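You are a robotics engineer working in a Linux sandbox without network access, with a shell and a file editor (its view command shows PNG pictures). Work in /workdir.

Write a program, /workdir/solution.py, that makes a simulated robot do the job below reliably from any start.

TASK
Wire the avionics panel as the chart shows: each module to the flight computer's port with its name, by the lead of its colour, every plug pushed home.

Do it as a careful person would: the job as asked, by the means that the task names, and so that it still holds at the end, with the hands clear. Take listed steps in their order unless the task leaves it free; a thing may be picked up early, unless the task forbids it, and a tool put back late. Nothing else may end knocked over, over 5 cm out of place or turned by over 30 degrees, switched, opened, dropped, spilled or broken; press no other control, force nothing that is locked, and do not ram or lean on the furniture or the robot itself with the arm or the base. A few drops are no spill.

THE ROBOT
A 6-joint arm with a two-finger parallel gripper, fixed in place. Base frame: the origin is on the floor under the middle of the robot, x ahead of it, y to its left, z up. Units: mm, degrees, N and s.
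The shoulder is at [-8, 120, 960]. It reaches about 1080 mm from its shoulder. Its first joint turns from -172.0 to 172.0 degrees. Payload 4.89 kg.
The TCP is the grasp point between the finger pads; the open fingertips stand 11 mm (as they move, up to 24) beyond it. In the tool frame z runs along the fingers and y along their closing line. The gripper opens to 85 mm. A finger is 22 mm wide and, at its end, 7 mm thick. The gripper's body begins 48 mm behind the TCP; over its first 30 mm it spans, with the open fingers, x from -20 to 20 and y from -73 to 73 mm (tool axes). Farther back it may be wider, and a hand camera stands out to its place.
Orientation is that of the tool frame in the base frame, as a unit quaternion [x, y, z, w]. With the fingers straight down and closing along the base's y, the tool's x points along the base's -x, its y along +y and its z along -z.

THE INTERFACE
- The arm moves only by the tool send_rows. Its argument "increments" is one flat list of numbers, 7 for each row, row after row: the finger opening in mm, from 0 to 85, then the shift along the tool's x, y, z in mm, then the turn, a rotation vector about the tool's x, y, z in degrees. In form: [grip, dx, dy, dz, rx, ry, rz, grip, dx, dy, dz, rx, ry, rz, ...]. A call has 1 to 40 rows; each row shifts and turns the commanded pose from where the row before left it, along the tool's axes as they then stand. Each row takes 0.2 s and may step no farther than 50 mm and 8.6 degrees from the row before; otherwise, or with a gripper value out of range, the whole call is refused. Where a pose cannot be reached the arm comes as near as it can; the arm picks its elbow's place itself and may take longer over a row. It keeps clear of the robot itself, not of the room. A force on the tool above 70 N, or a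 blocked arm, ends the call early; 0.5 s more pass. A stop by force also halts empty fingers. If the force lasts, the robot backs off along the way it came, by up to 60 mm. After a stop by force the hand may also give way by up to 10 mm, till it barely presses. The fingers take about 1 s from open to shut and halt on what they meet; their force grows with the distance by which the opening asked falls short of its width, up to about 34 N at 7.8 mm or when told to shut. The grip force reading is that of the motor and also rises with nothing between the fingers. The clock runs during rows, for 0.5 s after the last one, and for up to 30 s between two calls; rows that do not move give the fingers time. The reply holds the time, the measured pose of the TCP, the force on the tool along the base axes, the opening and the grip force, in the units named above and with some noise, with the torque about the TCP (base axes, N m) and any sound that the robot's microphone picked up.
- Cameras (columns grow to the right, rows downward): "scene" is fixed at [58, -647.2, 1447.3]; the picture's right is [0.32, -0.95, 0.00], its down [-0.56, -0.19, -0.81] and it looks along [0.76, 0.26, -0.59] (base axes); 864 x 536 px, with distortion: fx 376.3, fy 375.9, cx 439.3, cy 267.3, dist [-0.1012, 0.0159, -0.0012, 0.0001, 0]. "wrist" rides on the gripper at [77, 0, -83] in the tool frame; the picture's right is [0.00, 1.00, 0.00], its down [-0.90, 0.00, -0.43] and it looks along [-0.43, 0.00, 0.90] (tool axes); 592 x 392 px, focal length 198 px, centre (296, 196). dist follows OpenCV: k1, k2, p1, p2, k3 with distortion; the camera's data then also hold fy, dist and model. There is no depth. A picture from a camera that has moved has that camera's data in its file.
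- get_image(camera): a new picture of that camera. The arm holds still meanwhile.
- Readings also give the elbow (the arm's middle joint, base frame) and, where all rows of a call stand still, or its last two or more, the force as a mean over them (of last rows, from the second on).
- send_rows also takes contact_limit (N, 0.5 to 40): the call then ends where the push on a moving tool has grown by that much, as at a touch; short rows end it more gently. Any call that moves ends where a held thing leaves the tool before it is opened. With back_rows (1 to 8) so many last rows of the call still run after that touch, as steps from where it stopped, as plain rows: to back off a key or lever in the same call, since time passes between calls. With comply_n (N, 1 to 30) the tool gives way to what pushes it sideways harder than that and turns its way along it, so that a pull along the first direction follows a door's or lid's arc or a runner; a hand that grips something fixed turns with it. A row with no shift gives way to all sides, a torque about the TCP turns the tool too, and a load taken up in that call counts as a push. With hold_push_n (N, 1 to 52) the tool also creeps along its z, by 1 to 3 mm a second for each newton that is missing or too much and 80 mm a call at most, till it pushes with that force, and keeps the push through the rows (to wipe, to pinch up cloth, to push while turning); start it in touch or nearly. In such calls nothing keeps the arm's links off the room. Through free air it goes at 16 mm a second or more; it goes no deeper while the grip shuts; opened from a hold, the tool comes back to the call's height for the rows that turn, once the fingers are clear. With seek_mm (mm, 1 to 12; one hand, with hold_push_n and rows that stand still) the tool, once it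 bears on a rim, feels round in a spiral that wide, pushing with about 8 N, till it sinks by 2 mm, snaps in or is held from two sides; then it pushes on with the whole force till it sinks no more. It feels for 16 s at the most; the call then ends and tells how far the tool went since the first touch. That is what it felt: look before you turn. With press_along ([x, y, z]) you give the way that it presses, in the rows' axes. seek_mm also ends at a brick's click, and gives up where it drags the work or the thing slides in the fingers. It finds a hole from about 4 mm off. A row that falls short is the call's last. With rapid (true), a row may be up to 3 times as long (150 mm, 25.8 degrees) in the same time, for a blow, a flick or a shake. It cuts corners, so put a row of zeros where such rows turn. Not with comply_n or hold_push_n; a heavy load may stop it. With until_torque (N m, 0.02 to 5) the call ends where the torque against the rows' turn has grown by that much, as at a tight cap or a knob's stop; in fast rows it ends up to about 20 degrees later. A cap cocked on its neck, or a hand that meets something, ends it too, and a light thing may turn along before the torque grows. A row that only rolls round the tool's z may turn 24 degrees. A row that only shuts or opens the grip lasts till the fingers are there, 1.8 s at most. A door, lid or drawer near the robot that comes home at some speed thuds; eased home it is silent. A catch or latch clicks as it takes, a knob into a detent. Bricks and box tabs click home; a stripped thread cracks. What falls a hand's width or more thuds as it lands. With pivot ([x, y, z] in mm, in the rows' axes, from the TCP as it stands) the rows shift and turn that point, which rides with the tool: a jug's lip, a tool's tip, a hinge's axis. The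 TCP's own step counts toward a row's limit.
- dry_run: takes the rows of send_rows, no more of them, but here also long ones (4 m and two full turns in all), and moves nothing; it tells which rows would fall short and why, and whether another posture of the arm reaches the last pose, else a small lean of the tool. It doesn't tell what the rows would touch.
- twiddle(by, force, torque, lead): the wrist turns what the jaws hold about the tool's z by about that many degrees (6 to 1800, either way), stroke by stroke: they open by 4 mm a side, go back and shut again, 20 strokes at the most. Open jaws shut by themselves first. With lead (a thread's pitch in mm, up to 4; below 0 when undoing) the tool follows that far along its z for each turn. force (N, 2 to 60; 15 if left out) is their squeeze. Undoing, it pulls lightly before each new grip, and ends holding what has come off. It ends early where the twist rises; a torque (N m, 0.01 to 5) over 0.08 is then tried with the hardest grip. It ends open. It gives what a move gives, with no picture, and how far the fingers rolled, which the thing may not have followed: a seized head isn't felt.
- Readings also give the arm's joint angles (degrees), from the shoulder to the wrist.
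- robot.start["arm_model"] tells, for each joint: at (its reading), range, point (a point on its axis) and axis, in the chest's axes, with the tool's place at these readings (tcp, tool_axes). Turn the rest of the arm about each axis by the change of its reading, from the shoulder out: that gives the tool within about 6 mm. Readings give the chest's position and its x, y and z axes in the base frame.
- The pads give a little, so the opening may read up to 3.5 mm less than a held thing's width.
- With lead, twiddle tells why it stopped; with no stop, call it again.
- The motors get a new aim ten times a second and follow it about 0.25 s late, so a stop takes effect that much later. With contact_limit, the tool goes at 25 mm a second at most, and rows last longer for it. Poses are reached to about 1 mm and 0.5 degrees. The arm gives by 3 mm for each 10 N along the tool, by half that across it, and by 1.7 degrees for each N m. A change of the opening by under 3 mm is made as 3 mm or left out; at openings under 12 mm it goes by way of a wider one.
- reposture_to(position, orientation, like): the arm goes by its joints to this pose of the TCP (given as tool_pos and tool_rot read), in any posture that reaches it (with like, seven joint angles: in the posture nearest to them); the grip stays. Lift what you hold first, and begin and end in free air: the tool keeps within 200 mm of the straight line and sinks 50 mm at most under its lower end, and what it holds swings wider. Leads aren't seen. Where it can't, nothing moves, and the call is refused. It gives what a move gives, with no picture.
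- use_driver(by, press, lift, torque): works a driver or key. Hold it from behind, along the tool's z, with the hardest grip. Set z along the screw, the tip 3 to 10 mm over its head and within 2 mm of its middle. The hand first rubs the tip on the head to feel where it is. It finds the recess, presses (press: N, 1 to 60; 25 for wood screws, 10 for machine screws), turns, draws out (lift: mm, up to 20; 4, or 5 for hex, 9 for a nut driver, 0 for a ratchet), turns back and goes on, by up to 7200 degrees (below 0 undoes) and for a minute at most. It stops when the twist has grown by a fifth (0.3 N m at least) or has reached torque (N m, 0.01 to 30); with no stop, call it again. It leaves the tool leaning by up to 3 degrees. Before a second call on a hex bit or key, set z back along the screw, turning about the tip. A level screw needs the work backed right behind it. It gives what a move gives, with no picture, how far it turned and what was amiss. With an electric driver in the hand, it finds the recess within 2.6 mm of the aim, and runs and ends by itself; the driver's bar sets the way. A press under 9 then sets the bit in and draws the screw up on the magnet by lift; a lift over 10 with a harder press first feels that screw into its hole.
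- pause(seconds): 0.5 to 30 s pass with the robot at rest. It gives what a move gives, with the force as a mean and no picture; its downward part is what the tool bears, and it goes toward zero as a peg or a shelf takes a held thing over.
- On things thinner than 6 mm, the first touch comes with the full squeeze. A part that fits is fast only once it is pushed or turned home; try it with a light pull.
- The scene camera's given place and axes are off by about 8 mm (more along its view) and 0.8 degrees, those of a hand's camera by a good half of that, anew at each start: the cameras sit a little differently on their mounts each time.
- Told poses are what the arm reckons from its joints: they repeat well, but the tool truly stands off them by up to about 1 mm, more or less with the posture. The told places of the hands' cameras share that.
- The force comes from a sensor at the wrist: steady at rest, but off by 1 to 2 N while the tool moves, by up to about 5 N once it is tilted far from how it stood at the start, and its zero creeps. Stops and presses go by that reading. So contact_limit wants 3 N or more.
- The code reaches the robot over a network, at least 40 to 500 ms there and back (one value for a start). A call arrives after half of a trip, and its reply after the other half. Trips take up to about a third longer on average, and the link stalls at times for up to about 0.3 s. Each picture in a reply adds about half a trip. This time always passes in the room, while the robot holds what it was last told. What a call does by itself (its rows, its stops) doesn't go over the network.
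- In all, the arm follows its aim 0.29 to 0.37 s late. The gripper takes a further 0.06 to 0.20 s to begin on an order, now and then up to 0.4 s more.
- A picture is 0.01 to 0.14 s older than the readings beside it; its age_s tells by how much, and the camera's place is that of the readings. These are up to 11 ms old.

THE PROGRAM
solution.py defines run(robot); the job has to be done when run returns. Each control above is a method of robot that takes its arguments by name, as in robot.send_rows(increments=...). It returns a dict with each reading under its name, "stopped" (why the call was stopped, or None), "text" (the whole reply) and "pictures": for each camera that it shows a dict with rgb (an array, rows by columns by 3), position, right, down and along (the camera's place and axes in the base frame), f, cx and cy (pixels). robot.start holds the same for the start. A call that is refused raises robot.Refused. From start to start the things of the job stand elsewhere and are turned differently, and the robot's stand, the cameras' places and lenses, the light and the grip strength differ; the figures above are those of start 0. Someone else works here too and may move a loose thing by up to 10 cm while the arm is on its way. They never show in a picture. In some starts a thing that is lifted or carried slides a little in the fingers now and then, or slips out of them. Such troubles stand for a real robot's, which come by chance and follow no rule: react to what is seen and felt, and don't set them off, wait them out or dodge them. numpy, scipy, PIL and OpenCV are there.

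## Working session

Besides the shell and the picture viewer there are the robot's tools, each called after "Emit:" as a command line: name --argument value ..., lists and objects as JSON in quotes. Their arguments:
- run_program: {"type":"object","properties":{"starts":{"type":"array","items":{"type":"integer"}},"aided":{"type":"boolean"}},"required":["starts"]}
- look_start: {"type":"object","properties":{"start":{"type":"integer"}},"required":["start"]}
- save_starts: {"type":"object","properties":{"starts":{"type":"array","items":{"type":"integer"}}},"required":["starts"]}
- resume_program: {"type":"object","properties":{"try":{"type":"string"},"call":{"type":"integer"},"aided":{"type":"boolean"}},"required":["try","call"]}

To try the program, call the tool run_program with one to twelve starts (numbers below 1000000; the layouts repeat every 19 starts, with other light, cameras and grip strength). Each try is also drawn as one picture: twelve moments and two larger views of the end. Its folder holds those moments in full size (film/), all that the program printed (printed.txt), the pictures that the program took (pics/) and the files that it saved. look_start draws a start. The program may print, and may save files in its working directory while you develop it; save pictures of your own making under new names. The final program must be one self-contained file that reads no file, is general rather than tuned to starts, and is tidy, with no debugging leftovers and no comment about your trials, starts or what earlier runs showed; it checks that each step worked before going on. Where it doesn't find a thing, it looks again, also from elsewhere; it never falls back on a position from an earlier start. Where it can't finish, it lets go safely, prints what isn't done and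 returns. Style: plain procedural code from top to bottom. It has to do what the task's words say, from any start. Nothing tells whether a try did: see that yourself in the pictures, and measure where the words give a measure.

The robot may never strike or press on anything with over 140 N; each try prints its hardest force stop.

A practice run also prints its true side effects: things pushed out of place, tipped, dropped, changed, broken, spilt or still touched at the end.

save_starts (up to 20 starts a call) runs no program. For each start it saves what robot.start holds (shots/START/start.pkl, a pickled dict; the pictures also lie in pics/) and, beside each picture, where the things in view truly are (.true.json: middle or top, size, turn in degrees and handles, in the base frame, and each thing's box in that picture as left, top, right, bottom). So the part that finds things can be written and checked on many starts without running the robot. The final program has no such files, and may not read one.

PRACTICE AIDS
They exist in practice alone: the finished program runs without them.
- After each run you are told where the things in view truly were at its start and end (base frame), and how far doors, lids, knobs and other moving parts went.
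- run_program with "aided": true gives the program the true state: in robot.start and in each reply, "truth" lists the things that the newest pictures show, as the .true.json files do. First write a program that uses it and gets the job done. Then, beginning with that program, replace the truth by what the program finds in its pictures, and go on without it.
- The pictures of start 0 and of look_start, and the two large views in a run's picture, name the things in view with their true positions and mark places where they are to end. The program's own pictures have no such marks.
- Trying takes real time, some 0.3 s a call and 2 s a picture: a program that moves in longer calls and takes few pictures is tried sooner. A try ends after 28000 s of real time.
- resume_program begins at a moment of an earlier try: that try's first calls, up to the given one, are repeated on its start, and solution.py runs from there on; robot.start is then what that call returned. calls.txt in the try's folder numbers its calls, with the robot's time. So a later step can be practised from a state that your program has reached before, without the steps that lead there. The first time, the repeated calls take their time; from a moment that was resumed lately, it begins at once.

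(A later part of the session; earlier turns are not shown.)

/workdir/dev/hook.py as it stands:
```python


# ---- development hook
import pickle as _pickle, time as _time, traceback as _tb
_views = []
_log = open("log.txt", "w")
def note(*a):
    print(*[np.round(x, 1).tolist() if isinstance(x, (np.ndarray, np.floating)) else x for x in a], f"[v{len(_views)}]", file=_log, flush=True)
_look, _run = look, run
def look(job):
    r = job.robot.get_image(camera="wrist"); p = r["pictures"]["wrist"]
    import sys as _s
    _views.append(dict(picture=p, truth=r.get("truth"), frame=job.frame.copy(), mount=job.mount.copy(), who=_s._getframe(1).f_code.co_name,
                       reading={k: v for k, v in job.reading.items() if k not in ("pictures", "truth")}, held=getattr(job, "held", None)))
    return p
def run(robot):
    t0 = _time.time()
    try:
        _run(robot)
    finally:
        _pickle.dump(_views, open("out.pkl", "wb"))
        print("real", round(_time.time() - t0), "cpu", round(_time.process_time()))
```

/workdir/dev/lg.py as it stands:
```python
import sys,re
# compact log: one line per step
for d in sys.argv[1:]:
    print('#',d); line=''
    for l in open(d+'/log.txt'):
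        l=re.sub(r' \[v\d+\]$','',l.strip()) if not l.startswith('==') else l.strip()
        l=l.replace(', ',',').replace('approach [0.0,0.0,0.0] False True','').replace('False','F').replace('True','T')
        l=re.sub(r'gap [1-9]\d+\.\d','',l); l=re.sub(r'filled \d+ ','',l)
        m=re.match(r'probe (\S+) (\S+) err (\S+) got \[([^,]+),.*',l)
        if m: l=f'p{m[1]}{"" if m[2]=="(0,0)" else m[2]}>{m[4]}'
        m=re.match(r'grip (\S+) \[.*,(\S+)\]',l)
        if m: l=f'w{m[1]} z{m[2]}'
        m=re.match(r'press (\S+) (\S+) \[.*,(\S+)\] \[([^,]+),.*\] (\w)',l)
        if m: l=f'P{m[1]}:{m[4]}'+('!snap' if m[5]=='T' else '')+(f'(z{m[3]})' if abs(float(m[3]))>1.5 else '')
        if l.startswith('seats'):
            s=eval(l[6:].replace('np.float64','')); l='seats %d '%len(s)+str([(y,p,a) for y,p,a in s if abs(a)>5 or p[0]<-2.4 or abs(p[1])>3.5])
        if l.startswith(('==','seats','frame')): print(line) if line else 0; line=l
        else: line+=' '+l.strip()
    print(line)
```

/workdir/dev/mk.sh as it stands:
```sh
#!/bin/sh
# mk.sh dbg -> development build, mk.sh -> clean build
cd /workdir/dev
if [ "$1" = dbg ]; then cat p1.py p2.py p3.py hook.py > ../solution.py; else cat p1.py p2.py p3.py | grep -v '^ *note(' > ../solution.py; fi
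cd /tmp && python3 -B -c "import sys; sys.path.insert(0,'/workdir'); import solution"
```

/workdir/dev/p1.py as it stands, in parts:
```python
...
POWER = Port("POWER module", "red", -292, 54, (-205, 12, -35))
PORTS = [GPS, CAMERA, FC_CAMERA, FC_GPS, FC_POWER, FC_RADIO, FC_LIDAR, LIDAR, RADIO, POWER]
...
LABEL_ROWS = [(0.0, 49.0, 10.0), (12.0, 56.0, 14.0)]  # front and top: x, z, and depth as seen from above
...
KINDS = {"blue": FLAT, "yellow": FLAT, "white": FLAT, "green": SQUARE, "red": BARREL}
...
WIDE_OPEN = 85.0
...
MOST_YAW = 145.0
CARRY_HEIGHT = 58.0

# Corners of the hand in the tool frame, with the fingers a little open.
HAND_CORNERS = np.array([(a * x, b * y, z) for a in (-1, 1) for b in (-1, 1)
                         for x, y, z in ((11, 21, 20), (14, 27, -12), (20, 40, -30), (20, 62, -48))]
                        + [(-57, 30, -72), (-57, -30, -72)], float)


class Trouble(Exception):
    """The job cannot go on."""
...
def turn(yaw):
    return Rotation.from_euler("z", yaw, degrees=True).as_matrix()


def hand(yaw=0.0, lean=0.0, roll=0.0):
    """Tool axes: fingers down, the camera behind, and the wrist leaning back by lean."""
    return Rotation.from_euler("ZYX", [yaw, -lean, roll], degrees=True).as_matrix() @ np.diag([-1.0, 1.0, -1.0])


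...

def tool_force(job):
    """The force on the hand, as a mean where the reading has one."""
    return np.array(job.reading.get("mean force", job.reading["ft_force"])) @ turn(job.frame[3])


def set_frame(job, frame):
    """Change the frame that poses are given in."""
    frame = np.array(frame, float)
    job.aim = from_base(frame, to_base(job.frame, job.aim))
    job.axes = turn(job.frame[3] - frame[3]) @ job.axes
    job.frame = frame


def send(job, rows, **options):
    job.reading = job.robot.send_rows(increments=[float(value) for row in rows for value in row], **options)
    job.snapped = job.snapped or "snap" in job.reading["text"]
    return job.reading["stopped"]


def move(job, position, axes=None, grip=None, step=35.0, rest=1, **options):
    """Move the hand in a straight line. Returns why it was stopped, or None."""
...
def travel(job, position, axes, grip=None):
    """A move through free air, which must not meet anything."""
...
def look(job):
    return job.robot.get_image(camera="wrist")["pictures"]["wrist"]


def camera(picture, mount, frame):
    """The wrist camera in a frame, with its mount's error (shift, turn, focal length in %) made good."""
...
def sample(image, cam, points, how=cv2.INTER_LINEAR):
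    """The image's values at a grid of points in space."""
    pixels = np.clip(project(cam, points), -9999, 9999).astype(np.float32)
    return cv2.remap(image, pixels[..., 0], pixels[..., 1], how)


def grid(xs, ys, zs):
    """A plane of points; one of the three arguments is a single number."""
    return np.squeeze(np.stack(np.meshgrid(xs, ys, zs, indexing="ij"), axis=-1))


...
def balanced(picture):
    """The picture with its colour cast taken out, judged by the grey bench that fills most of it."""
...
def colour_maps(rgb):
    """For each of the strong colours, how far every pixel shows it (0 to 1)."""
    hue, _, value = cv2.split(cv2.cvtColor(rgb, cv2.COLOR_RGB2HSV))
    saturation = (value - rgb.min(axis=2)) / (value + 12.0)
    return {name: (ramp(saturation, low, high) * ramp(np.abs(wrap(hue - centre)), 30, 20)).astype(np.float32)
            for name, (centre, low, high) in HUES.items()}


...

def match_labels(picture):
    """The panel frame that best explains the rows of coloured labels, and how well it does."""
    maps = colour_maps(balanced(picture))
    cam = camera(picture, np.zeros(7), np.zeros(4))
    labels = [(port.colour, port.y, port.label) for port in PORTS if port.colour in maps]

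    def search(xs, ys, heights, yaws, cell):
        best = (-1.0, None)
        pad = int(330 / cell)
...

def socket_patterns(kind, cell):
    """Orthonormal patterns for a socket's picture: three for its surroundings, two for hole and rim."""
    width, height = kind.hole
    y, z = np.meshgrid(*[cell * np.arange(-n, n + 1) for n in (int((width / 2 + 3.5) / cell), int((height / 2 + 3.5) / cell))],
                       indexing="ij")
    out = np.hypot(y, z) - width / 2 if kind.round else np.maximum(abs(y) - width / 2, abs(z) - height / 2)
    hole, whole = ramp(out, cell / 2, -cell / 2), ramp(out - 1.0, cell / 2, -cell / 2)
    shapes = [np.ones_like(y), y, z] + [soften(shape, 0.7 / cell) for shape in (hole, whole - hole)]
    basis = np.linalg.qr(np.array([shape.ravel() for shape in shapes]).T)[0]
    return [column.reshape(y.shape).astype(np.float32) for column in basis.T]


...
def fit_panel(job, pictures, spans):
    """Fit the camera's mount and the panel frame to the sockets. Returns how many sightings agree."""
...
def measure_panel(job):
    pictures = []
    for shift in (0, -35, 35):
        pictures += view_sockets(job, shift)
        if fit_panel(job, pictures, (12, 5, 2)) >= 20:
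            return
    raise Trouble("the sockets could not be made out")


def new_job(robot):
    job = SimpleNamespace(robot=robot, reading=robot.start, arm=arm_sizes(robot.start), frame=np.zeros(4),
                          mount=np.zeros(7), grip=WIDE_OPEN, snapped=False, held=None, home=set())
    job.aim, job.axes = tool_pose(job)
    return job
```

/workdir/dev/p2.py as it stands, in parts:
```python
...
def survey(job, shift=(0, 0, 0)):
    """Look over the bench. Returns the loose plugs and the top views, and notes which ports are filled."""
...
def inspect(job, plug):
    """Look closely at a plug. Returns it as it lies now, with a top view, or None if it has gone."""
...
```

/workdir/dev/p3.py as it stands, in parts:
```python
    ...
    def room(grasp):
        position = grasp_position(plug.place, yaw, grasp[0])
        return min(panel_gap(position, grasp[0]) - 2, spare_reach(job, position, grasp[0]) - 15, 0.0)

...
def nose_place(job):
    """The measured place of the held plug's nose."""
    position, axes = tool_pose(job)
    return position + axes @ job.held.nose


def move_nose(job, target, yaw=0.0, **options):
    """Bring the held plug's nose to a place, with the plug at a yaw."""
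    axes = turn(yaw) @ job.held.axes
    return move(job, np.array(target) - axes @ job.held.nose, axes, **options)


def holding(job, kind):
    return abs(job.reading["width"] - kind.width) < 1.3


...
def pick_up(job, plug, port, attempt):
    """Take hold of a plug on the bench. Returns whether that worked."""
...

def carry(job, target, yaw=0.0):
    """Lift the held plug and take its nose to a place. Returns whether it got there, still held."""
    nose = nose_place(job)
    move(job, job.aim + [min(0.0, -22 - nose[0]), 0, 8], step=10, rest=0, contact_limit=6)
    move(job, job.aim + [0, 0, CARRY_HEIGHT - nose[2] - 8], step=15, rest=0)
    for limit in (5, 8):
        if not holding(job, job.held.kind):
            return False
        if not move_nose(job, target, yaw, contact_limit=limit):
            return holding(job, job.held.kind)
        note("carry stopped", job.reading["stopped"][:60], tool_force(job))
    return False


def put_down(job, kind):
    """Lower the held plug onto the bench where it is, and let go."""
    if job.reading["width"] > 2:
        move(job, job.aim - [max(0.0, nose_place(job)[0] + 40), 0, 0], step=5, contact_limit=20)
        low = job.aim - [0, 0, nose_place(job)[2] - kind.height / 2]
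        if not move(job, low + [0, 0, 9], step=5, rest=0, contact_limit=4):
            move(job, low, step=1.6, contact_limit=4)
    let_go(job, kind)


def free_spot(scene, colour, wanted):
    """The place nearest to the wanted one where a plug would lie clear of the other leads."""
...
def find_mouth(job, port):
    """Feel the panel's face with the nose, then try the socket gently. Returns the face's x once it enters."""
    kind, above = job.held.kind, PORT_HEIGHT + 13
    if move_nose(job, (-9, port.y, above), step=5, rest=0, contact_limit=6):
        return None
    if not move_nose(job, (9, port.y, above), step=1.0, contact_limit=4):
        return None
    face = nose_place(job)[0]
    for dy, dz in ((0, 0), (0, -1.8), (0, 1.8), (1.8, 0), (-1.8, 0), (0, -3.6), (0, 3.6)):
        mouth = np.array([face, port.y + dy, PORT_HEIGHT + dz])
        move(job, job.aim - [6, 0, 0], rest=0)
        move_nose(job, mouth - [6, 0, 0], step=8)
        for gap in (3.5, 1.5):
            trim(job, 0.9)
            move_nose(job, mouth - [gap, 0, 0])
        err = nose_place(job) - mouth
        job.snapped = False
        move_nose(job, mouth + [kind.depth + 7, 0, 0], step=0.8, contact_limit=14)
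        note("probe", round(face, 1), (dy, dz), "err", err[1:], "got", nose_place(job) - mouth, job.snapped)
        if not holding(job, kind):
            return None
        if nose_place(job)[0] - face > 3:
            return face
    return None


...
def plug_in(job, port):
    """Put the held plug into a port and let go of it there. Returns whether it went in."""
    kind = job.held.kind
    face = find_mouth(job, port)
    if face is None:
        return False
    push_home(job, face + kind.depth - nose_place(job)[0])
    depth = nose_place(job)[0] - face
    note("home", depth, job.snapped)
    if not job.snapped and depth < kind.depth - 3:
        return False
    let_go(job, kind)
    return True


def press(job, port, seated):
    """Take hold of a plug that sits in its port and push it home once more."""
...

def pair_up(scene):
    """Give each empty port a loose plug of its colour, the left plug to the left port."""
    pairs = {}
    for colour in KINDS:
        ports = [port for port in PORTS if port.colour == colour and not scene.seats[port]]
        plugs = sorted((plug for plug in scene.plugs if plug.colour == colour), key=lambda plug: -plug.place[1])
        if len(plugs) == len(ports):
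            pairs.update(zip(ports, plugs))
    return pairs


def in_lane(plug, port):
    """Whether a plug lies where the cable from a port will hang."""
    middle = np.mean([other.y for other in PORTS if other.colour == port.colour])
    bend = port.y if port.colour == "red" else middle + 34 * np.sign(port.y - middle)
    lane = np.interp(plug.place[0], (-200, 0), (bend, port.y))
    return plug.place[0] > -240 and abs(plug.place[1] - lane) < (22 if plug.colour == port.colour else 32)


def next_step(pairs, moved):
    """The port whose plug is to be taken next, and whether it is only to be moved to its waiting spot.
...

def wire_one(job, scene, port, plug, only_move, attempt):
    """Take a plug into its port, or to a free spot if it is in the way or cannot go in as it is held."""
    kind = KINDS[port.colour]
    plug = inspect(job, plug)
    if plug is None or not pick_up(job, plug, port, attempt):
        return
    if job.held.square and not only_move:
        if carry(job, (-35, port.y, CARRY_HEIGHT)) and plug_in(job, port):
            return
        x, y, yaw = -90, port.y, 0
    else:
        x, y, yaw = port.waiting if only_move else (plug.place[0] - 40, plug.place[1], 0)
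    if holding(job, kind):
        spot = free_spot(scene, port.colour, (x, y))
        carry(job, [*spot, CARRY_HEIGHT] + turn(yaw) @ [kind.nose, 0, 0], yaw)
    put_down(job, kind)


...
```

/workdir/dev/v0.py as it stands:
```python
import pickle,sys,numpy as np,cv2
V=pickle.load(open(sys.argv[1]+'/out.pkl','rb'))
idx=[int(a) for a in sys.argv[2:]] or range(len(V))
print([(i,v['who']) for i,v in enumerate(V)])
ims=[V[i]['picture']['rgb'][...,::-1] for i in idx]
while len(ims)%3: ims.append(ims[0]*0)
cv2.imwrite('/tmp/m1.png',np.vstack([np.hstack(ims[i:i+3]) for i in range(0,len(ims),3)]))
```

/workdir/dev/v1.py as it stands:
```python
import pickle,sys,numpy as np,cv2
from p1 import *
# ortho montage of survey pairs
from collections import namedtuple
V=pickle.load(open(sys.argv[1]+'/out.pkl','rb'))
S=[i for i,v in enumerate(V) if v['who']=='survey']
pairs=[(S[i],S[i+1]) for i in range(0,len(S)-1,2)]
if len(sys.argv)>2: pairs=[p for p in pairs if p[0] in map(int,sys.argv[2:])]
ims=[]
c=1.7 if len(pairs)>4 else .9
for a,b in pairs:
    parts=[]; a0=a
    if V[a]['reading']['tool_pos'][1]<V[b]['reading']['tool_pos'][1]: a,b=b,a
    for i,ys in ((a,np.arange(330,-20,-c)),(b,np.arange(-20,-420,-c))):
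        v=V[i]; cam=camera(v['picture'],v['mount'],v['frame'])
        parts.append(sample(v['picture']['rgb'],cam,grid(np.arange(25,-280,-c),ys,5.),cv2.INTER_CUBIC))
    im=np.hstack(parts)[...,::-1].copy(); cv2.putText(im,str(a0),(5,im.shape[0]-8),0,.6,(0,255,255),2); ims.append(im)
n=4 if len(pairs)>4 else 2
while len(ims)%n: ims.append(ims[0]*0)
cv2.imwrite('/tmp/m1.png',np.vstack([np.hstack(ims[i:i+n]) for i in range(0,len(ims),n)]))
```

View /tmp/m1.png

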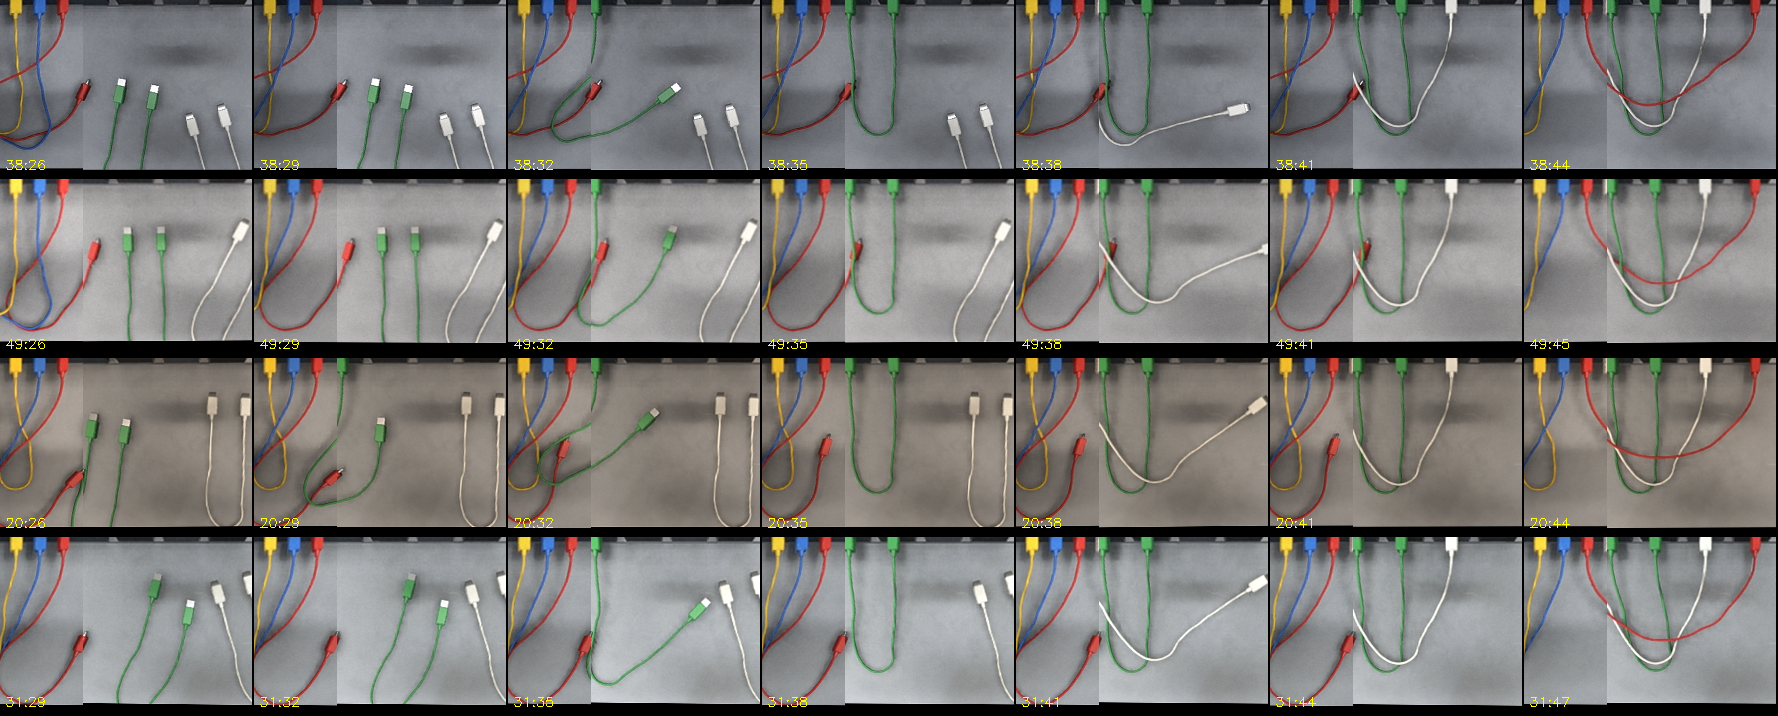

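```bash
cd /workdir/dev; mkdir -p bak1; cp p1.py p2.py p3.py bak1/; python3 - <<'E'
import re
s=open('p1.py').read()
a=s.index('def match_labels(picture):'); b=s.index('def socket_patterns')
s=s[:a]+'''def label_scores(maps, cam, xs, ys, height, yaw, cell):
    """How well a picture shows the rows of coloured labels, for a grid of places of the panel."""
    labels = [port for port in PORTS if port.colour in maps]
    pad = int(330 / cell)
    wide_ys = ys[0] + cell * np.arange(-pad, len(ys) + pad)
    score = 0.0
    for x, z, depth in LABEL_ROWS:
        points = grid(xs + x, wide_ys, height + z) @ turn(yaw).T
        flat = {colour: sample(layer, cam, points) for colour, layer in maps.items()}
        for port in labels:
            size = (int(port.label / cell) | 1, int(depth / cell) | 1)
            inner = cv2.blur(flat[port.colour], size)
            around = cv2.blur(flat[port.colour], (size[0] + 2 * int(12 / cell), size[1] + 2 * int(6 / cell)))
            first = pad + int(round(port.y / cell))
            score = score + np.sqrt(np.maximum(inner - 0.6 * around, 0))[:, first:first + len(ys)]
    return score / len(labels) / len(LABEL_ROWS)


def match_labels(pictures):
    """The panel frame that all pictures agree on, and how well. One picture alone could mistake the chart for it."""
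    views = [(colour_maps(balanced(picture)), camera(picture, np.zeros(7), np.zeros(4))) for picture in pictures]

    def search(xs, ys, heights, yaws, cell):
        best = (-1.0, None)
        for height, yaw in product(heights, yaws):
            score = np.min([label_scores(maps, cam, xs, ys, height, yaw, cell) for maps, cam in views], axis=0)
            i, j = np.unravel_index(score.argmax(), score.shape)
            if score[i, j] > best[0]:
                best = (score[i, j], np.array([*(turn(yaw) @ [xs[i], ys[j], height]), yaw]))
        return best

    _, rough = search(np.arange(560, 1080, 4.0), np.arange(-320, 420, 4.0),
                      np.arange(680, 801, 12.0), np.arange(-14, 15, 2.0), 4.0)
    x, y, z = rough[:3] @ turn(rough[3])
    return search(x + np.arange(-40, 40, 2.0), y + np.arange(-30, 30, 2.0),
                  z + np.arange(-16, 17, 2.0), rough[3] + np.arange(-2, 2.1, 0.5), 2.0)


def find_panel(job):
    """Find the panel roughly, from a pair of pictures taken side by side."""
    for x, y, z in PANEL_LOOKOUTS:
        pictures = []
        for side in sorted((y - 65, y + 65), key=lambda side: abs(side - job.aim[1])):
            travel(job, (x, side, z), hand(lean=25), WIDE_OPEN)
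            pictures.append(look(job))
        score, frame = match_labels(pictures)
        note("panel", round(score * 100), frame)
        if score > 0.38:
            set_frame(job, frame)
            return
    raise Trouble("the panel was not found")


'''+s[b:]
s=s.replace('''CARRY_HEIGHT = 58.0
''','''CARRY_HEIGHT = 58.0
SHAKE_OUT_HEIGHT = 170.0  # from here a lead hangs free of the ones that lay on it

# Where to look from, in turn: for the panel (base frame), and for the plugs (shifts of the usual places).
PANEL_LOOKOUTS = [(690, 75, 1020), (640, -100, 1060), (640, 250, 1060), (560, 75, 1120)]
SURVEY_SHIFTS = [(0, 0, 0), (0, 50, 0), (-70, -50, 60)]
''')
s=s.replace('''    job.snapped = job.snapped or "snap" in job.reading["text"]
''','''    job.heard |= {sound for sound in ("snap", "pop") if sound in job.reading["text"]}
''')
s=s.replace('''mount=np.zeros(7), grip=WIDE_OPEN, snapped=False, held=None, home=set())''','''mount=np.zeros(7), grip=WIDE_OPEN, held=None, heard=set(), wired=set(), home=set())''')
open('p1.py','w').write(s)

s=open('p3.py').read()
a=s.index('def carry(job'); b=s.index('def put_down')
s=s[:a]+'''def lift(job):
    """Raise the held plug to carrying height, away from the panel."""
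    nose = nose_place(job)
    move(job, job.aim + [min(0.0, -22 - nose[0]), 0, 8], step=10, rest=0, contact_limit=6)
    move(job, job.aim + [0, 0, CARRY_HEIGHT - nose_place(job)[2]], step=15, rest=0)


def carry(job, target, yaw=0.0):
    """Take the held plug's nose to a place, without tugging. Returns whether it got there, still held."""
    for limit in (5, 8):
        if not holding(job, job.held.kind):
            return False
        if not move_nose(job, target, yaw, contact_limit=limit):
            return holding(job, job.held.kind)
        note("carry stopped", tool_force(job), nose_place(job))
    return False


'''+s[b:]
s=s.replace('job.snapped = False','job.heard.discard("snap")').replace('not job.snapped','"snap" not in job.heard').replace('job.snapped','"snap" in job.heard')
s=s.replace('''        move(job, job.aim - [max(0.0, nose_place(job)[0] + 40), 0, 0], step=5, contact_limit=20)
        low =''','''        draw_back(job, 40)
        low =''')
s=s.replace('''def put_down(job, kind):''','''def draw_back(job, gap):
    """Pull the held plug straight back until its nose is at least that far from the panel."""
    if nose_place(job)[0] > -gap:
        move(job, job.aim - [nose_place(job)[0] + gap, 0, 0], step=5, contact_limit=20)


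def put_down(job, kind):''')
a=s.index('def pair_up(scene):'); b=s.index('def in_lane')
s=s[:a]+'''def pair_up(job, scene, last_look):
    """Give each empty port a loose plug of its colour, the left plug to the left port.

    A lead of which one plug can't be made out waits until the bench has been seen from everywhere."""
    pairs = {}
    for colour in KINDS:
        ports = [port for port in PORTS if port.colour == colour and not scene.seats[port]]
        plugs = sorted((plug for plug in scene.plugs if plug.colour == colour), key=lambda plug: -plug.place[1])
        if len(plugs) == len(ports):
            pairs.update(zip(ports, plugs))
        elif plugs and last_look:
            pairs[min(ports, key=lambda port: (port in job.wired, abs(port.y - plugs[0].place[1])))] = plugs[0]
    return pairs


'''+s[b:]
a=s.index('def wire_one(')
s=s[:a]+'''def set_aside(job, scene, port, x, y, yaw):
    """Lay the held plug on the bench, as near to a spot as there is room."""
    kind = job.held.kind
    nose = [*free_spot(scene, port.colour, (x, y)), CARRY_HEIGHT] + turn(yaw) @ [kind.nose, 0, 0]
    if (x, y, yaw) == POWER.waiting:
        carry(job, (-110, nose[1], SHAKE_OUT_HEIGHT), yaw)
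    carry(job, nose, yaw)
    put_down(job, kind)


def wire_one(job, scene, port, plug, only_move, attempt):
    """Take a plug into its port, or to a free spot if it is in the way or cannot go in as it is held."""
    plug = inspect(job, plug)
    if plug is None or not pick_up(job, plug, port, attempt):
        return
    lift(job)
    if only_move:
        set_aside(job, scene, port, *port.waiting)
    elif not job.held.square:
        set_aside(job, scene, port, plug.place[0] - 40, plug.place[1], 0)
    elif not carry(job, (-35, port.y, CARRY_HEIGHT)):
        put_down(job, job.held.kind)
    elif plug_in(job, port):
        job.wired.add(port)
    else:
        draw_back(job, 15)
        set_aside(job, scene, port, -90, port.y, 0)


def wire_panel(job):
    """Work until every port is seen to hold its plug, and each has been felt to be home since the last disturbance."""
    moved, attempts, looks = Counter(), Counter(), 0
    for _ in range(50):
        scene = survey(job, SURVEY_SHIFTS[looks])
        last_look = looks == len(SURVEY_SHIFTS) - 1
        job.home = {port for port in job.home if scene.seats[port] and "pop" not in job.heard}
        job.heard.clear()
        pairs = {port: plug for port, plug in pair_up(job, scene, last_look).items() if attempts[port] < 8}
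        if pairs:
            port, only_move = next_step(pairs, moved)
            note("==", port.colour, port.y, "move" if only_move else "", pairs[port].place, round(pairs[port].yaw), "t", job.reading["clock"], "filled", sum(map(bool, scene.seats.values())))
            job.home, looks = set(), 0
            wire_one(job, scene, port, pairs[port], only_move, attempts[port])
            (moved if only_move else attempts)[port] += 1
        elif not all(scene.seats.values()) and not last_look:
            note("== blind", [p.y for p, s in scene.seats.items() if not s], "t", job.reading["clock"])
            looks += 1
        else:
            note("seats", [(p.y, np.round(s.place, 1).tolist(), s.yaw) for p, s in scene.seats.items() if s])
            due = [port for port in PORTS if scene.seats[port] and port not in job.home and attempts[port, "press"] < 4]
            if not due:
                return
            for port in due:
                attempts[port, "press"] += 1
                if press(job, port, scene.seats[port]):
                    job.home.add(port)


def stand_clear(job):
    """Lay down whatever is held and raise the hand."""
    if job.held:
        put_down(job, job.held.kind)
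    if job.frame.any() and job.aim[2] < 150:
        move(job, [min(job.aim[0], -60), job.aim[1], 180], contact_limit=15)


def run(robot):
    job = new_job(robot)
    for steps in ((find_panel, measure_panel, wire_panel), (stand_clear,)):
        try:
            for step in steps:
                step(job)
        except (Trouble, robot.Refused) as trouble:
            print(f"Had to stop: {trouble}")
    for port in PORTS:
        if port not in job.home:
            print(f"Not done: the {port.colour} lead is not known to be home in the {port.name}.")
    if len(job.home) == len(PORTS):
        print("All five leads are wired and all ten plugs are home.")
'''
open('p3.py','w').write(s)
s=open('p1.py').read()
s=s.replace('''        if fit_panel(job, pictures, (12, 5, 2)) >= 20:
''','''        if fit_panel(job, pictures, (12, 5, 2)) >= 20:
            note("frame", job.frame, job.mount)
''')
open('p1.py','w').write(s)
E
grep -n "snap" p3.py; grep -rh -o "heard[^\"]*" ../runs/012_start24/calls.txt | sort | uniq -c | head; head -c 900 ../runs/012_start24/calls.txt; python3 - <<'E'
import pickle
V=pickle.load(open('/workdir/runs/012_start24/out.pkl','rb'))
print(V[12]['reading']['text'])
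E
sh mk.sh dbg
```

```text
181:        job.heard.discard("snap")
183:        note("probe", round(face, 1), (dy, dz), "err", err[1:], "got", nose_place(job) - mouth, "snap" in job.heard)
204:    note("home", depth, "snap" in job.heard)
205:    if "snap" not in job.heard and depth < kind.depth - 3:
223:        job.heard.discard("snap")
225:        note("press", port.y, job.reading["width"], before - position, tool_pose(job)[0] - before, "snap" in job.heard)
1 2.6 s send_rows
2 2.9 s get_image
3 9.9 s send_rows
4 10.1 s get_image
5 12.2 s send_rows
6 12.5 s get_image
7 15.1 s send_rows
8 15.4 s get_image
9 17.8 s send_rows
10 18.1 s get_image
11 20.4 s send_rows
12 20.6 s get_image
13 23.1 s send_rows
14 23.4 s get_image
15 25.5 s send_rows
16 25.8 s get_image
17 28.4 s send_rows
18 28.8 s get_image
19 32.5 s send_rows
20 32.9 s get_image
21 36.6 s send_rows
22 36.9 s get_image
23 38.8 s send_rows
24 41.8 s send_rows
25 44.7 s send_rows
26 45.9 s send_rows
27 47.9 s send_rows
28 49.1 s send_rows
29 50.7 s send_rows
30 53.6 s send_rows
31 55.7 s send_rows
32 59.6 s send_rows
33 60.7 s send_rows
34 62.3 s send_rows
35 63.6 s send_rows
36 65.0 s send_rows
37 68.8 s send_rows
38 72.8 s send_rows
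39 74.5 s send_rows
40 75.9 s send_rows
41 77.3 s send_rows
42 79.6 s send_rows
43 80.0 s get_image
44 83.8 s send_rows
45 84.2 s get_image
46 88.2 s seclock: 83.8
tool_pos: [683.2, -26.7, 955.5]
tool_rot: [0.001, 1.0, 0.002, -0.002]
ft_force: [-0.6, 0.2, -0.6]
torque: [-0.03, -0.08, 0.0]
width: 85.3
grasp_force: 0.2
joint angles: [-14.9, 21.0, 0.0, 93.0, 113.6, 89.9, -14.8]
elbow: [208.9, -32.2, 1356.8]
joints allow a turn about the tool's z of: [190.0, -160.0]
chest position: [-0.1, 0.1, 960.1]
chest axes: [[1.0, -0.0001, 0.0], [0.0001, 1.0, 0.0], [0.0, 0.0, 1.0]]
```

```bash
cd /workdir/dev; python3 - <<'E'
s=open('p1.py').read()
s=s.replace('''def send(job, rows, **options):
    job.reading = job.robot.send_rows(increments=[float(value) for row in rows for value in row], **options)
    job.heard |= {sound for sound in ("snap", "pop") if sound in job.reading["text"]}
    return job.reading["stopped"]
''','''def listen(job, reply):
    """Note whether a plug snapped into its socket or popped out of it."""
    job.heard |= {sound for sound in ("snap", "pop") if sound in reply["text"]}
    return reply


def send(job, rows, **options):
    increments = [float(value) for row in rows for value in row]
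    job.reading = listen(job, job.robot.send_rows(increments=increments, **options))
    return job.reading["stopped"]
''')
s=s.replace('''return job.robot.get_image(camera="wrist")["pictures"]["wrist"]''','''return listen(job, job.robot.get_image(camera="wrist"))["pictures"]["wrist"]''')
a=s.index('def tool_force'); b=s.index('def set_frame')
tf=s[a:b]; s=s[:a]+s[b:]
open('p1.py','w').write(s)
h=open('hook.py').read()
h=h.replace('r = job.robot.get_image(camera="wrist");','r = listen(job, job.robot.get_image(camera="wrist"));')
h+=tf.rstrip()+'''
_listen = listen
def listen(job, reply):
    for l in reply["text"].splitlines():
        if l.startswith("heard") and "snap" not in l: note("!" + l)
    return _listen(job, reply)
'''
open('hook.py','w').write(h)
E
sed -i "s/l.startswith(('==','seats','frame'))/l.startswith(('==','seats','panel'))/" lg.py; sh mk.sh dbg
```

```text
(no output)
```

Emit:
run_program --starts '[61,62,59,60]'

```text
start 61: the program ran to its end; ended at 704 s after 376 calls; force stops 0; side effects: none; picture: runs/013_start61/film.png
truly, at the start (base frame, mm): blue lead middle [447.0, 382.0, 742.0]; blue plug middle [571.0, 413.0, 745.0], turned -89.0 degrees; blue plug middle [572.0, 357.0, 745.0], turned -89.0 degrees; yellow lead middle [564.0, 227.0, 743.0]; yellow plug middle [669.0, 301.0, 745.0], turned -65.0 degrees; yellow plug middle [688.0, 252.0, 745.0], turned -67.0 degrees; green lead middle [546.0, -81.0, 743.0]; green plug middle [651.0, -3.0, 746.0], turned -67.0 degrees; green plug middle [671.0, -55.0, 746.0], turned -63.0 degrees; white lead middle [469.0, -181.0, 743.0]; white plug middle [536.0, -78.0, 745.0], turned -52.0 degrees; white plug middle [595.0, -126.0, 745.0], turned -55.0 degrees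; red lead middle [550.0, 170.0, 744.0]; red plug middle [674.0, 198.0, 746.0], turned -95.0 degrees; red plug middle [682.0, 124.0, 746.0], turned -92.0 degrees
truly, at the end (base frame, mm): blue lead middle [602.0, 313.0, 758.0]; blue plug middle [719.0, 405.0, 774.0], turned -90.0 degrees; blue plug middle [719.0, 225.0, 774.0], turned -90.0 degrees; yellow lead middle [619.0, 242.0, 760.0]; yellow plug middle [719.0, 328.0, 774.0], turned -90.0 degrees; yellow plug middle [719.0, 261.0, 774.0], turned -90.0 degrees; green lead middle [597.0, 83.0, 755.0]; green plug middle [721.0, 117.0, 774.0], turned -90.0 degrees; green plug middle [721.0, 49.0, 774.0], turned -90.0 degrees; white lead middle [603.0, 61.0, 758.0]; white plug middle [719.0, 153.0, 774.0], turned -90.0 degrees; white plug middle [719.0, -27.0, 774.0], turned -90.0 degrees; red lead middle [621.0, 59.0, 763.0]; red plug middle [720.0, 188.0, 774.0], turned -91.0 degrees; red plug middle [720.0, -104.0, 774.0], turned -91.0 degrees; wiring chart middle [959.0, 38.0, 873.0], turned -96.0 degrees
All five leads are wired and all ten plugs are home.
real 561 cpu 36

start 62: the program ran to its end; ended at 1236 s after 618 calls; force stops 0; side effects: none; picture: runs/013_start62/film.png
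truly, at the start (base frame, mm): blue lead middle [479.0, 400.0, 742.0]; blue plug middle [606.0, 390.0, 745.0], turned -107.0 degrees; blue plug middle [590.0, 336.0, 745.0], turned -107.0 degrees; yellow lead middle [606.0, 292.0, 743.0]; yellow plug middle [735.0, 288.0, 745.0], turned -107.0 degrees; yellow plug middle [719.0, 235.0, 745.0], turned -107.0 degrees; green lead middle [611.0, 30.0, 745.0]; green plug middle [743.0, 10.0, 746.0], turned -109.0 degrees; green plug middle [718.0, -31.0, 746.0], turned -104.0 degrees; white lead middle [518.0, 12.0, 743.0]; white plug middle [646.0, 13.0, 745.0], turned -105.0 degrees; white plug middle [634.0, -43.0, 745.0], turned -102.0 degrees; red lead middle [565.0, 114.0, 745.0]; red plug middle [680.0, 185.0, 746.0], turned -75.0 degrees; red plug middle [699.0, 100.0, 746.0], turned -78.0 degrees
truly, at the end (base frame, mm): blue lead middle [652.0, 313.0, 760.0]; blue plug middle [769.0, 404.0, 774.0], turned -90.0 degrees; blue plug middle [769.0, 224.0, 774.0], turned -90.0 degrees; yellow lead middle [646.0, 296.0, 757.0]; yellow plug middle [769.0, 329.0, 774.0], turned -90.0 degrees; yellow plug middle [769.0, 260.0, 774.0], turned -90.0 degrees; green lead middle [644.0, 89.0, 756.0]; green plug middle [759.0, 13.0, 748.0], turned -119.0 degrees; green plug middle [642.0, -45.0, 748.0], turned -151.0 degrees; white lead middle [652.0, 62.0, 758.0]; white plug middle [769.0, 152.0, 774.0], turned -90.0 degrees; white plug middle [770.0, -28.0, 774.0], turned -90.0 degrees; red lead middle [619.0, 150.0, 758.0]; red plug middle [770.0, 188.0, 774.0], turned -90.0 degrees; red plug middle [611.0, 203.0, 749.0], turned -80.0 degrees
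Not done: the green lead is not known to be home in the computer's LIDAR port.
Not done: the green lead is not known to be home in the LIDAR module.
Not done: the red lead is not known to be home in the POWER module.
real 865 cpu 91

start 59: the program ran to its end; ended at 817 s after 397 calls; force stops 0; side effects: none; picture: runs/013_start59/film.png
truly, at the start (base frame, mm): blue lead middle [733.0, 333.0, 743.0]; blue plug middle [835.0, 411.0, 745.0], turned -65.0 degrees; blue plug middle [858.0, 361.0, 745.0], turned -65.0 degrees; yellow lead middle [614.0, 249.0, 743.0]; yellow plug middle [739.0, 276.0, 745.0], turned -87.0 degrees; yellow plug middle [739.0, 221.0, 745.0], turned -90.0 degrees; green lead middle [668.0, 26.0, 743.0]; green plug middle [796.0, 51.0, 746.0], turned -91.0 degrees; green plug middle [795.0, -5.0, 746.0], turned -91.0 degrees; white lead middle [705.0, -191.0, 743.0]; white plug middle [815.0, -125.0, 745.0], turned -72.0 degrees; white plug middle [833.0, -179.0, 745.0], turned -72.0 degrees; red lead middle [684.0, 152.0, 743.0]; red plug middle [816.0, 180.0, 746.0], turned -96.0 degrees; red plug middle [806.0, 95.0, 746.0], turned -96.0 degrees
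truly, at the end (base frame, mm): blue lead middle [752.0, 315.0, 760.0]; blue plug middle [870.0, 404.0, 774.0], turned -90.0 degrees; blue plug middle [870.0, 224.0, 774.0], turned -90.0 degrees; yellow lead middle [746.0, 297.0, 757.0]; yellow plug middle [870.0, 328.0, 774.0], turned -90.0 degrees; yellow plug middle [870.0, 260.0, 774.0], turned -90.0 degrees; green lead middle [748.0, 68.0, 755.0]; green plug middle [872.0, 116.0, 774.0], turned -90.0 degrees; green plug middle [872.0, 48.0, 774.0], turned -90.0 degrees; white lead middle [753.0, 60.0, 757.0]; white plug middle [870.0, 152.0, 774.0], turned -90.0 degrees; white plug middle [869.0, -28.0, 774.0], turned -90.0 degrees; red lead middle [765.0, 39.0, 762.0]; red plug middle [870.0, 188.0, 774.0], turned -90.0 degrees; red plug middle [870.0, -104.0, 774.0], turned -90.0 degrees; wiring chart middle [1100.0, 183.0, 873.0], turned -98.0 degrees
All five leads are wired and all ten plugs are home.
real 601 cpu 38

start 60: the program ran to its end; ended at 36 s after 16 calls; force stops 0; side effects: none; picture: runs/013_start60/film.png
truly, at the start (base frame, mm): blue lead middle [635.0, 353.0, 743.0]; blue plug middle [763.0, 340.0, 745.0], turned -109.0 degrees; blue plug middle [745.0, 287.0, 745.0], turned -109.0 degrees; yellow lead middle [717.0, 253.0, 743.0]; yellow plug middle [847.0, 266.0, 745.0], turned -103.0 degrees; yellow plug middle [835.0, 211.0, 745.0], turned -103.0 degrees; green lead middle [674.0, -137.0, 743.0]; green plug middle [793.0, -98.0, 746.0], turned -76.0 degrees; green plug middle [806.0, -152.0, 746.0], turned -76.0 degrees; white lead middle [596.0, -203.0, 742.0]; white plug middle [720.0, -169.0, 745.0], turned -87.0 degrees; white plug middle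 [723.0, -225.0, 745.0], turned -87.0 degrees; red lead middle [689.0, 63.0, 743.0]; red plug middle [824.0, 62.0, 746.0], turned -109.0 degrees; red plug middle [796.0, -19.0, 746.0], turned -109.0 degrees
truly, at the end (base frame, mm): blue lead middle [635.0, 353.0, 743.0]; blue plug middle [763.0, 340.0, 745.0], turned -109.0 degrees; blue plug middle [745.0, 287.0, 745.0], turned -109.0 degrees; yellow lead middle [717.0, 253.0, 743.0]; yellow plug middle [847.0, 266.0, 745.0], turned -103.0 degrees; yellow plug middle [835.0, 211.0, 745.0], turned -103.0 degrees; green lead middle [674.0, -137.0, 743.0]; green plug middle [793.0, -98.0, 746.0], turned -76.0 degrees; green plug middle [806.0, -152.0, 746.0], turned -76.0 degrees; white lead middle [596.0, -203.0, 742.0]; white plug middle [720.0, -169.0, 745.0], turned -87.0 degrees; white plug middle [723.0, -225.0, 745.0], turned -87.0 degrees; red lead middle [689.0, 63.0, 743.0]; red plug middle [824.0, 62.0, 746.0], turned -109.0 degrees; red plug middle [796.0, -19.0, 746.0], turned -109.0 degrees
Had to stop: the panel was not found
Not done: the blue lead is not known to be home in the GPS module.
Not done: the yellow lead is not known to be home in the CAMERA module.
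Not done: the yellow lead is not known to be home in the computer's CAMERA port.
Not done: the blue lead is not known to be home in the computer's GPS port.
Not done: the red lead is not known to be home in the computer's POWER port.
Not done: the white lead is not known to be home in the computer's RADIO port.
Not done: the green lead is not known to be home in the computer's LIDAR port.
Not done: the green lead is not known to be home in the LIDAR module.
Not done: the white lead is not known to be home in the RADIO module.
Not done: the red lead is not known to be home in the POWER module.
real 55 cpu 28
```

```bash
cd /workdir/dev; python3 lg.py ../runs/013_start6[012] ../runs/013_start59 | cut -c1-260; python3 v0.py ../runs/013_start60 0 1 2 3 4 5
```

```text
# ../runs/013_start60
panel 36 [880.6,85.4,736.0,1.0]
panel 35 [879.3,83.7,738.0,0.5]
panel 33 [874.6,85.3,742.0,1.0]
panel 26 [879.6,84.7,732.0,-1.0]
# ../runs/013_start61
panel 54 [736.4,188.4,734.0,0.5] frame [729.8,189.4,739.1,0.0] [-1.7,-4.1,-7.5,-0.4,0.3,0.4,-0.0]
== red 0  [-59.0,11.0] 0 t 31.6 [v11]  w12.8 z2.1 p3.8>5.0 home 9.4 T
== yellow 72  [-45.0,62.0] 20 t 75.1 [v14]  w16.6 z1.9 p2.6>4.5 home 8.7 T
== blue 36  [-163.0,168.0] 0 t 119.6 [v17]  w16.6 z2.1 p1.9>4.5 home 8.8 T
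== yellow 140  [-61.0,116.0] 10 t 169.7 [v20]  w16.6 z2.1 p1.8>4.5 home 8.8 T
== blue 216  [-155.0,222.0] 60 t 214.1 [v23]  w17.3 z1.9 p1.6>3.6 home 9.0 T
== red -292 move [-51.0,-65.0] 0 t 261.4 [v26]  w13.1 z2.4
== green -72  [-83.0,-193.0] 20 t 304.6 [v29]  w16.0 z2.1 p3.3>8.7 home 12.9 T
== green -140  [-55.0,-247.0] 0 t 355.5 [v32]  w16.0 z2.3 p1.8>8.3 home 12.9 T
== white -36  [-177.0,-191.0] 50 t 405.7 [v35]  w17.3 z2.0 p1.6>3.4 home 9.1 T
== white -216  [-127.0,-305.0] -70 t 458.0 [v38]  w16.6 z2.0 p0.6>4.7 home 8.8 T
== red -292  [-195.0,-6.0] -30 t 505.1 [v41]  w13.1 z2.3 p3.2>5.1 home 9.4 T
seats 10 [(-72, [-2.8, -2.2], -4.0)] P216:0.2 P140:0.2 P72:0.2 P36:0.2 P0:0.3 P-36:0.3 P-72:0.3 P-140:0.3 P-216:0.3 P-292:0.2
seats 10 [(-72, [-2.8, -2.2], -4.0)]
# ../runs/013_start62
panel 60 [780.4,186.8,738.0,0.5] frame [780.6,187.2,739.8,-0.0] [-0.7,-0.4,-3.2,-0.3,-0.1,0.3,0.2]
== red 0  [-103.0,-4.0] 10 t 38.6 [v11]  w13.2 z2.5 p3.1>7.5 home 9.4 T
== yellow 72  [-65.0,48.0] -20 t 89.5 [v14]  w17.2 z2.2 p1.7>4.8 home 9.2 T
== blue 36  [-193.0,148.0] -20 t 139.5 [v17]  w17.2 z2.2 p1.9>7.3 home 9.1 T
== yellow 140  [-47.0,100.0] -20 t 196.1 [v20]  w16.8 z2.3 p2.0>4.9 home 9.0 T
== blue 216  [-161.0,206.0] 60 t 247.2 [v23]  w16.8 z2.1 p1.2>4.9 home 9.2 T
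== red -292 move [-81.0,-89.0] 20 t 301.0 [v26]  w12.8 z2.3
== green -72  [-61.0,-169.0] -30 t 349.0 [v29]  w13.2 z2.2
== green -72  [-63.0,-167.0] -30 t 374.8 [v32]  w13.2 z1.8
== green -72  [-61.0,-167.0] -30 t 401.4 [v35] approach [-5.0,-8.7,0.0] F T blocked stop 16.8
== green -72  [-61.0,-167.0] -30 t 421.6 [v38] approach [-5.0,-8.7,0.0] F T blocked stop 16.7
== green -72  [-61.0,-167.0] -30 t 441.7 [v41] approach [12.1,-7.0,0.0] F T w13.2 z2.4
== green -72  [-61.0,-165.0] -30 t 470.4 [v44] approach [12.1,-7.0,0.0] F T w12.8 z2.1
== green -72  [-61.0,-165.0] -30 t 499.3 [v47] approach [-17.1,-1.7,0.0] F T blocked stop 16.9
== green -72  [-61.0,-165.0] -30 t 519.4 [v50] approach [-17.1,-1.7,0.0] F T blocked stop 17.0
== white -36 move [-133.0,-149.0] 0 t 539.8 [v53] approach [0.7,10.0,0.0] T T w16.8 z6.4
== green -140  [-145.0,-259.0] -50 t 579.4 [v56] approach [7.2,6.9,0.0] T T blocked None 11.0
== green -140  [-145.0,-261.0] -50 t 604.5 [v59] approach [7.7,6.4,0.0] T T blocked None 10.9
== green -140  [-145.0,-261.0] -50 t 629.7 [v62] approach [-1.3,17.2,0.0] T T blocked None 10.7
== green -140  [-145.0,-261.0] -50 t 655.3 [v65] approach [-1.3,17.2,0.0] T T blocked None 10.7
== green -140  [-145.0,-261.0] -50 t 681.3 [v68] approach [1.3,-17.2,0.0] T T blocked None 10.9
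== green -140  [-145.0,-261.0] -50 t 707.1 [v71] approach [1.3,-17.2,0.0] T T blocked None 10.5
== green -140  [-145.0,-261.0] -50 t 732.6 [v74] approach [6.3,23.6,0.0] T T blocked None 11.0
== green -140  [-147.0,-259.0] -50 t 758.9 [v77] approach [6.3,23.6,0.0] T T blocked None 10.9
== white -36  [-161.0,-205.0] -10 t 785.2 [v80] approach [1.7,9.8,0.0] T T w17.2 z5.7 p1.7>5.0 home 9.2 T
== white -216  [-167.0,-267.0] -70 t 845.3 [v83]  w16.8 z1.9 p1.1>4.7 home 9.0 T
== red -292  [-175.0,14.0] 0 t 899.4 [v86]  w17.2 z2.1
== red -292  [-173.0,17.0] 10 t 926.1 [v89]  w17.2 z2.4
== red -292  [-173.0,17.0] 10 t 953.3 [v92] approach [1.7,-9.8,0.0] F T blocked stop 14.0
== red -292  [-173.0,17.0] 10 t 973.8 [v95] approach [1.7,-9.8,0.0] F T w17.5 z2.1
== red -292  [-173.0,16.0] 10 t 1002.5 [v98] approach [13.8,2.4,0.0] F T w17.5 z2.4
== red -292  [-173.0,14.0] 10 t 1031.0 [v101] approach [13.8,2.4,0.0] F T w17.2 z2.4
== red -292  [-173.0,15.0] 10 t 1059.8 [v104] approach [-12.1,-12.3,0.0] F T blocked stop 14.3
== red -292  [-173.0,14.0] 10 t 1080.5 [v107] approach [-12.1,-12.3,0.0] F T blocked stop 14.2
== blind [-72,-140,-292] t 1101.2 [v110]
== blind [-72,-140,-292] t 1108.7 [v112]
seats 7 [] P216:0.1 P140:0.1 P72:0.3 P36:0.3 P0:0.4 P-36:0.2 P-216:0.2
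seats 7 []
# ../runs/013_start59
panel 55 [874.8,189.3,740.0,1.0] frame [880.3,186.2,739.2,0.0] [-6.3,1.1,4.4,-0.5,0.3,0.0,0.1]
== red 0  [-67.0,-7.0] 0 t 37.9 [v11]  w13.2 z2.7 p3.1>4.9 home 9.5 T
== yellow 140 move [-145.0,88.0] 0 t 86.7 [v14] approach [0.7,-10.0,0.0] T T w17.2 z5.4
== yellow 72  [-139.0,30.0] -20 t 126.4 [v17] approach [-8.7,14.8,0.0] T T w17.2 z1.8 p2.8>4.5 home 9.1 T
== blue 36  [-25.0,170.0] 20 t 179.9 [v20] gap 6.2 w16.8 z2.1 p1.5>4.8 home 9.1 T
== yellow 140  [-43.0,118.0] 0 t 235.0 [v23]  w16.8 z2.2 p1.1>4.6 home 8.9 T
== blue 216  [-47.0,222.0] 30 t 284.1 [v26]  w16.8 z2.7 p0.4>5.0 home 9.1 T
== red -292 move [-77.0,-93.0] 0 t 334.2 [v29]  w12.8 z2.3
== green -72  [-89.0,-137.0] 0 t 382.2 [v32]  w16.0 z2.2 p1.1>8.7 home 13.1 T
== green -140  [-89.0,-191.0] -20 t 433.7 [v35]  w16.0 z2.1 p2.5>8.9 home 12.8 T
== white -36  [-69.0,-315.0] 20 t 485.8 [v38]  w17.2 z2.1 p1.9>4.5 home 8.9 T
== white -216  [-59.0,-333.0] -60 t 546.2 [v41]  w16.8 z2.3 p1.6>5.0 home 8.9 T
== red -292  [-189.0,-18.0] -30 t 597.9 [v44]  w13.2 z2.4 p3.0>5.2 home 9.5 T
seats 10 [] P216:0.3 P140:0.3 P72:0.3 P36:0.4 P0:0.3 P-36:0.2 P-72:0.2 P-140:0.3 P-216:0.4 P-292:0.2
seats 10 []
[(0, 'find_panel'), (1, 'find_panel'), (2, 'find_panel'), (3, 'find_panel'), (4, 'find_panel'), (5, 'find_panel'), (6, 'find_panel'), (7, 'find_panel')]
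```

View /tmp/m1.png

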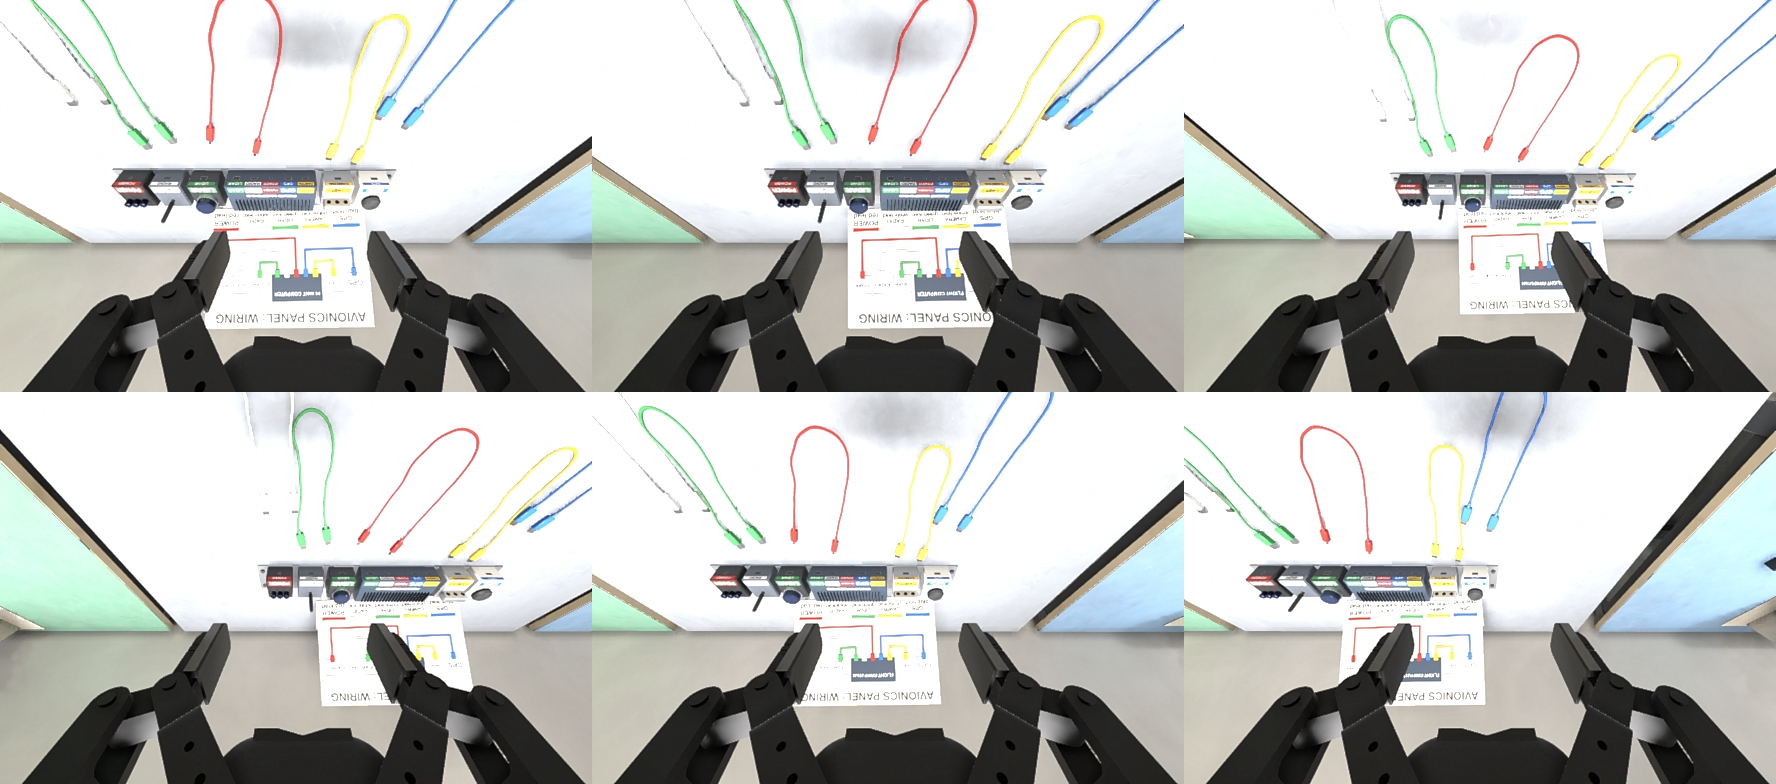

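```bash
cd /workdir/dev; python3 v1.py ../runs/013_start62 24 27 54 84; python3 - <<'E'
import cv2,pickle,numpy as np
a=cv2.imread('/tmp/m1.png')
V=pickle.load(open('../runs/013_start62/out.pkl','rb'))
ims=[cv2.resize(V[i]['picture']['rgb'][40:260,150:442,::-1],None,fx=1.9,fy=1.9,interpolation=cv2.INTER_CUBIC) for i in (29,56,86)]
b=np.hstack(ims); w=max(a.shape[1],b.shape[1])
cv2.imwrite('/tmp/m1.png',np.vstack([np.pad(x,((0,0),(0,w-x.shape[1]),(0,0))) for x in (a,b)]))
E
```

```text
(no output)
```

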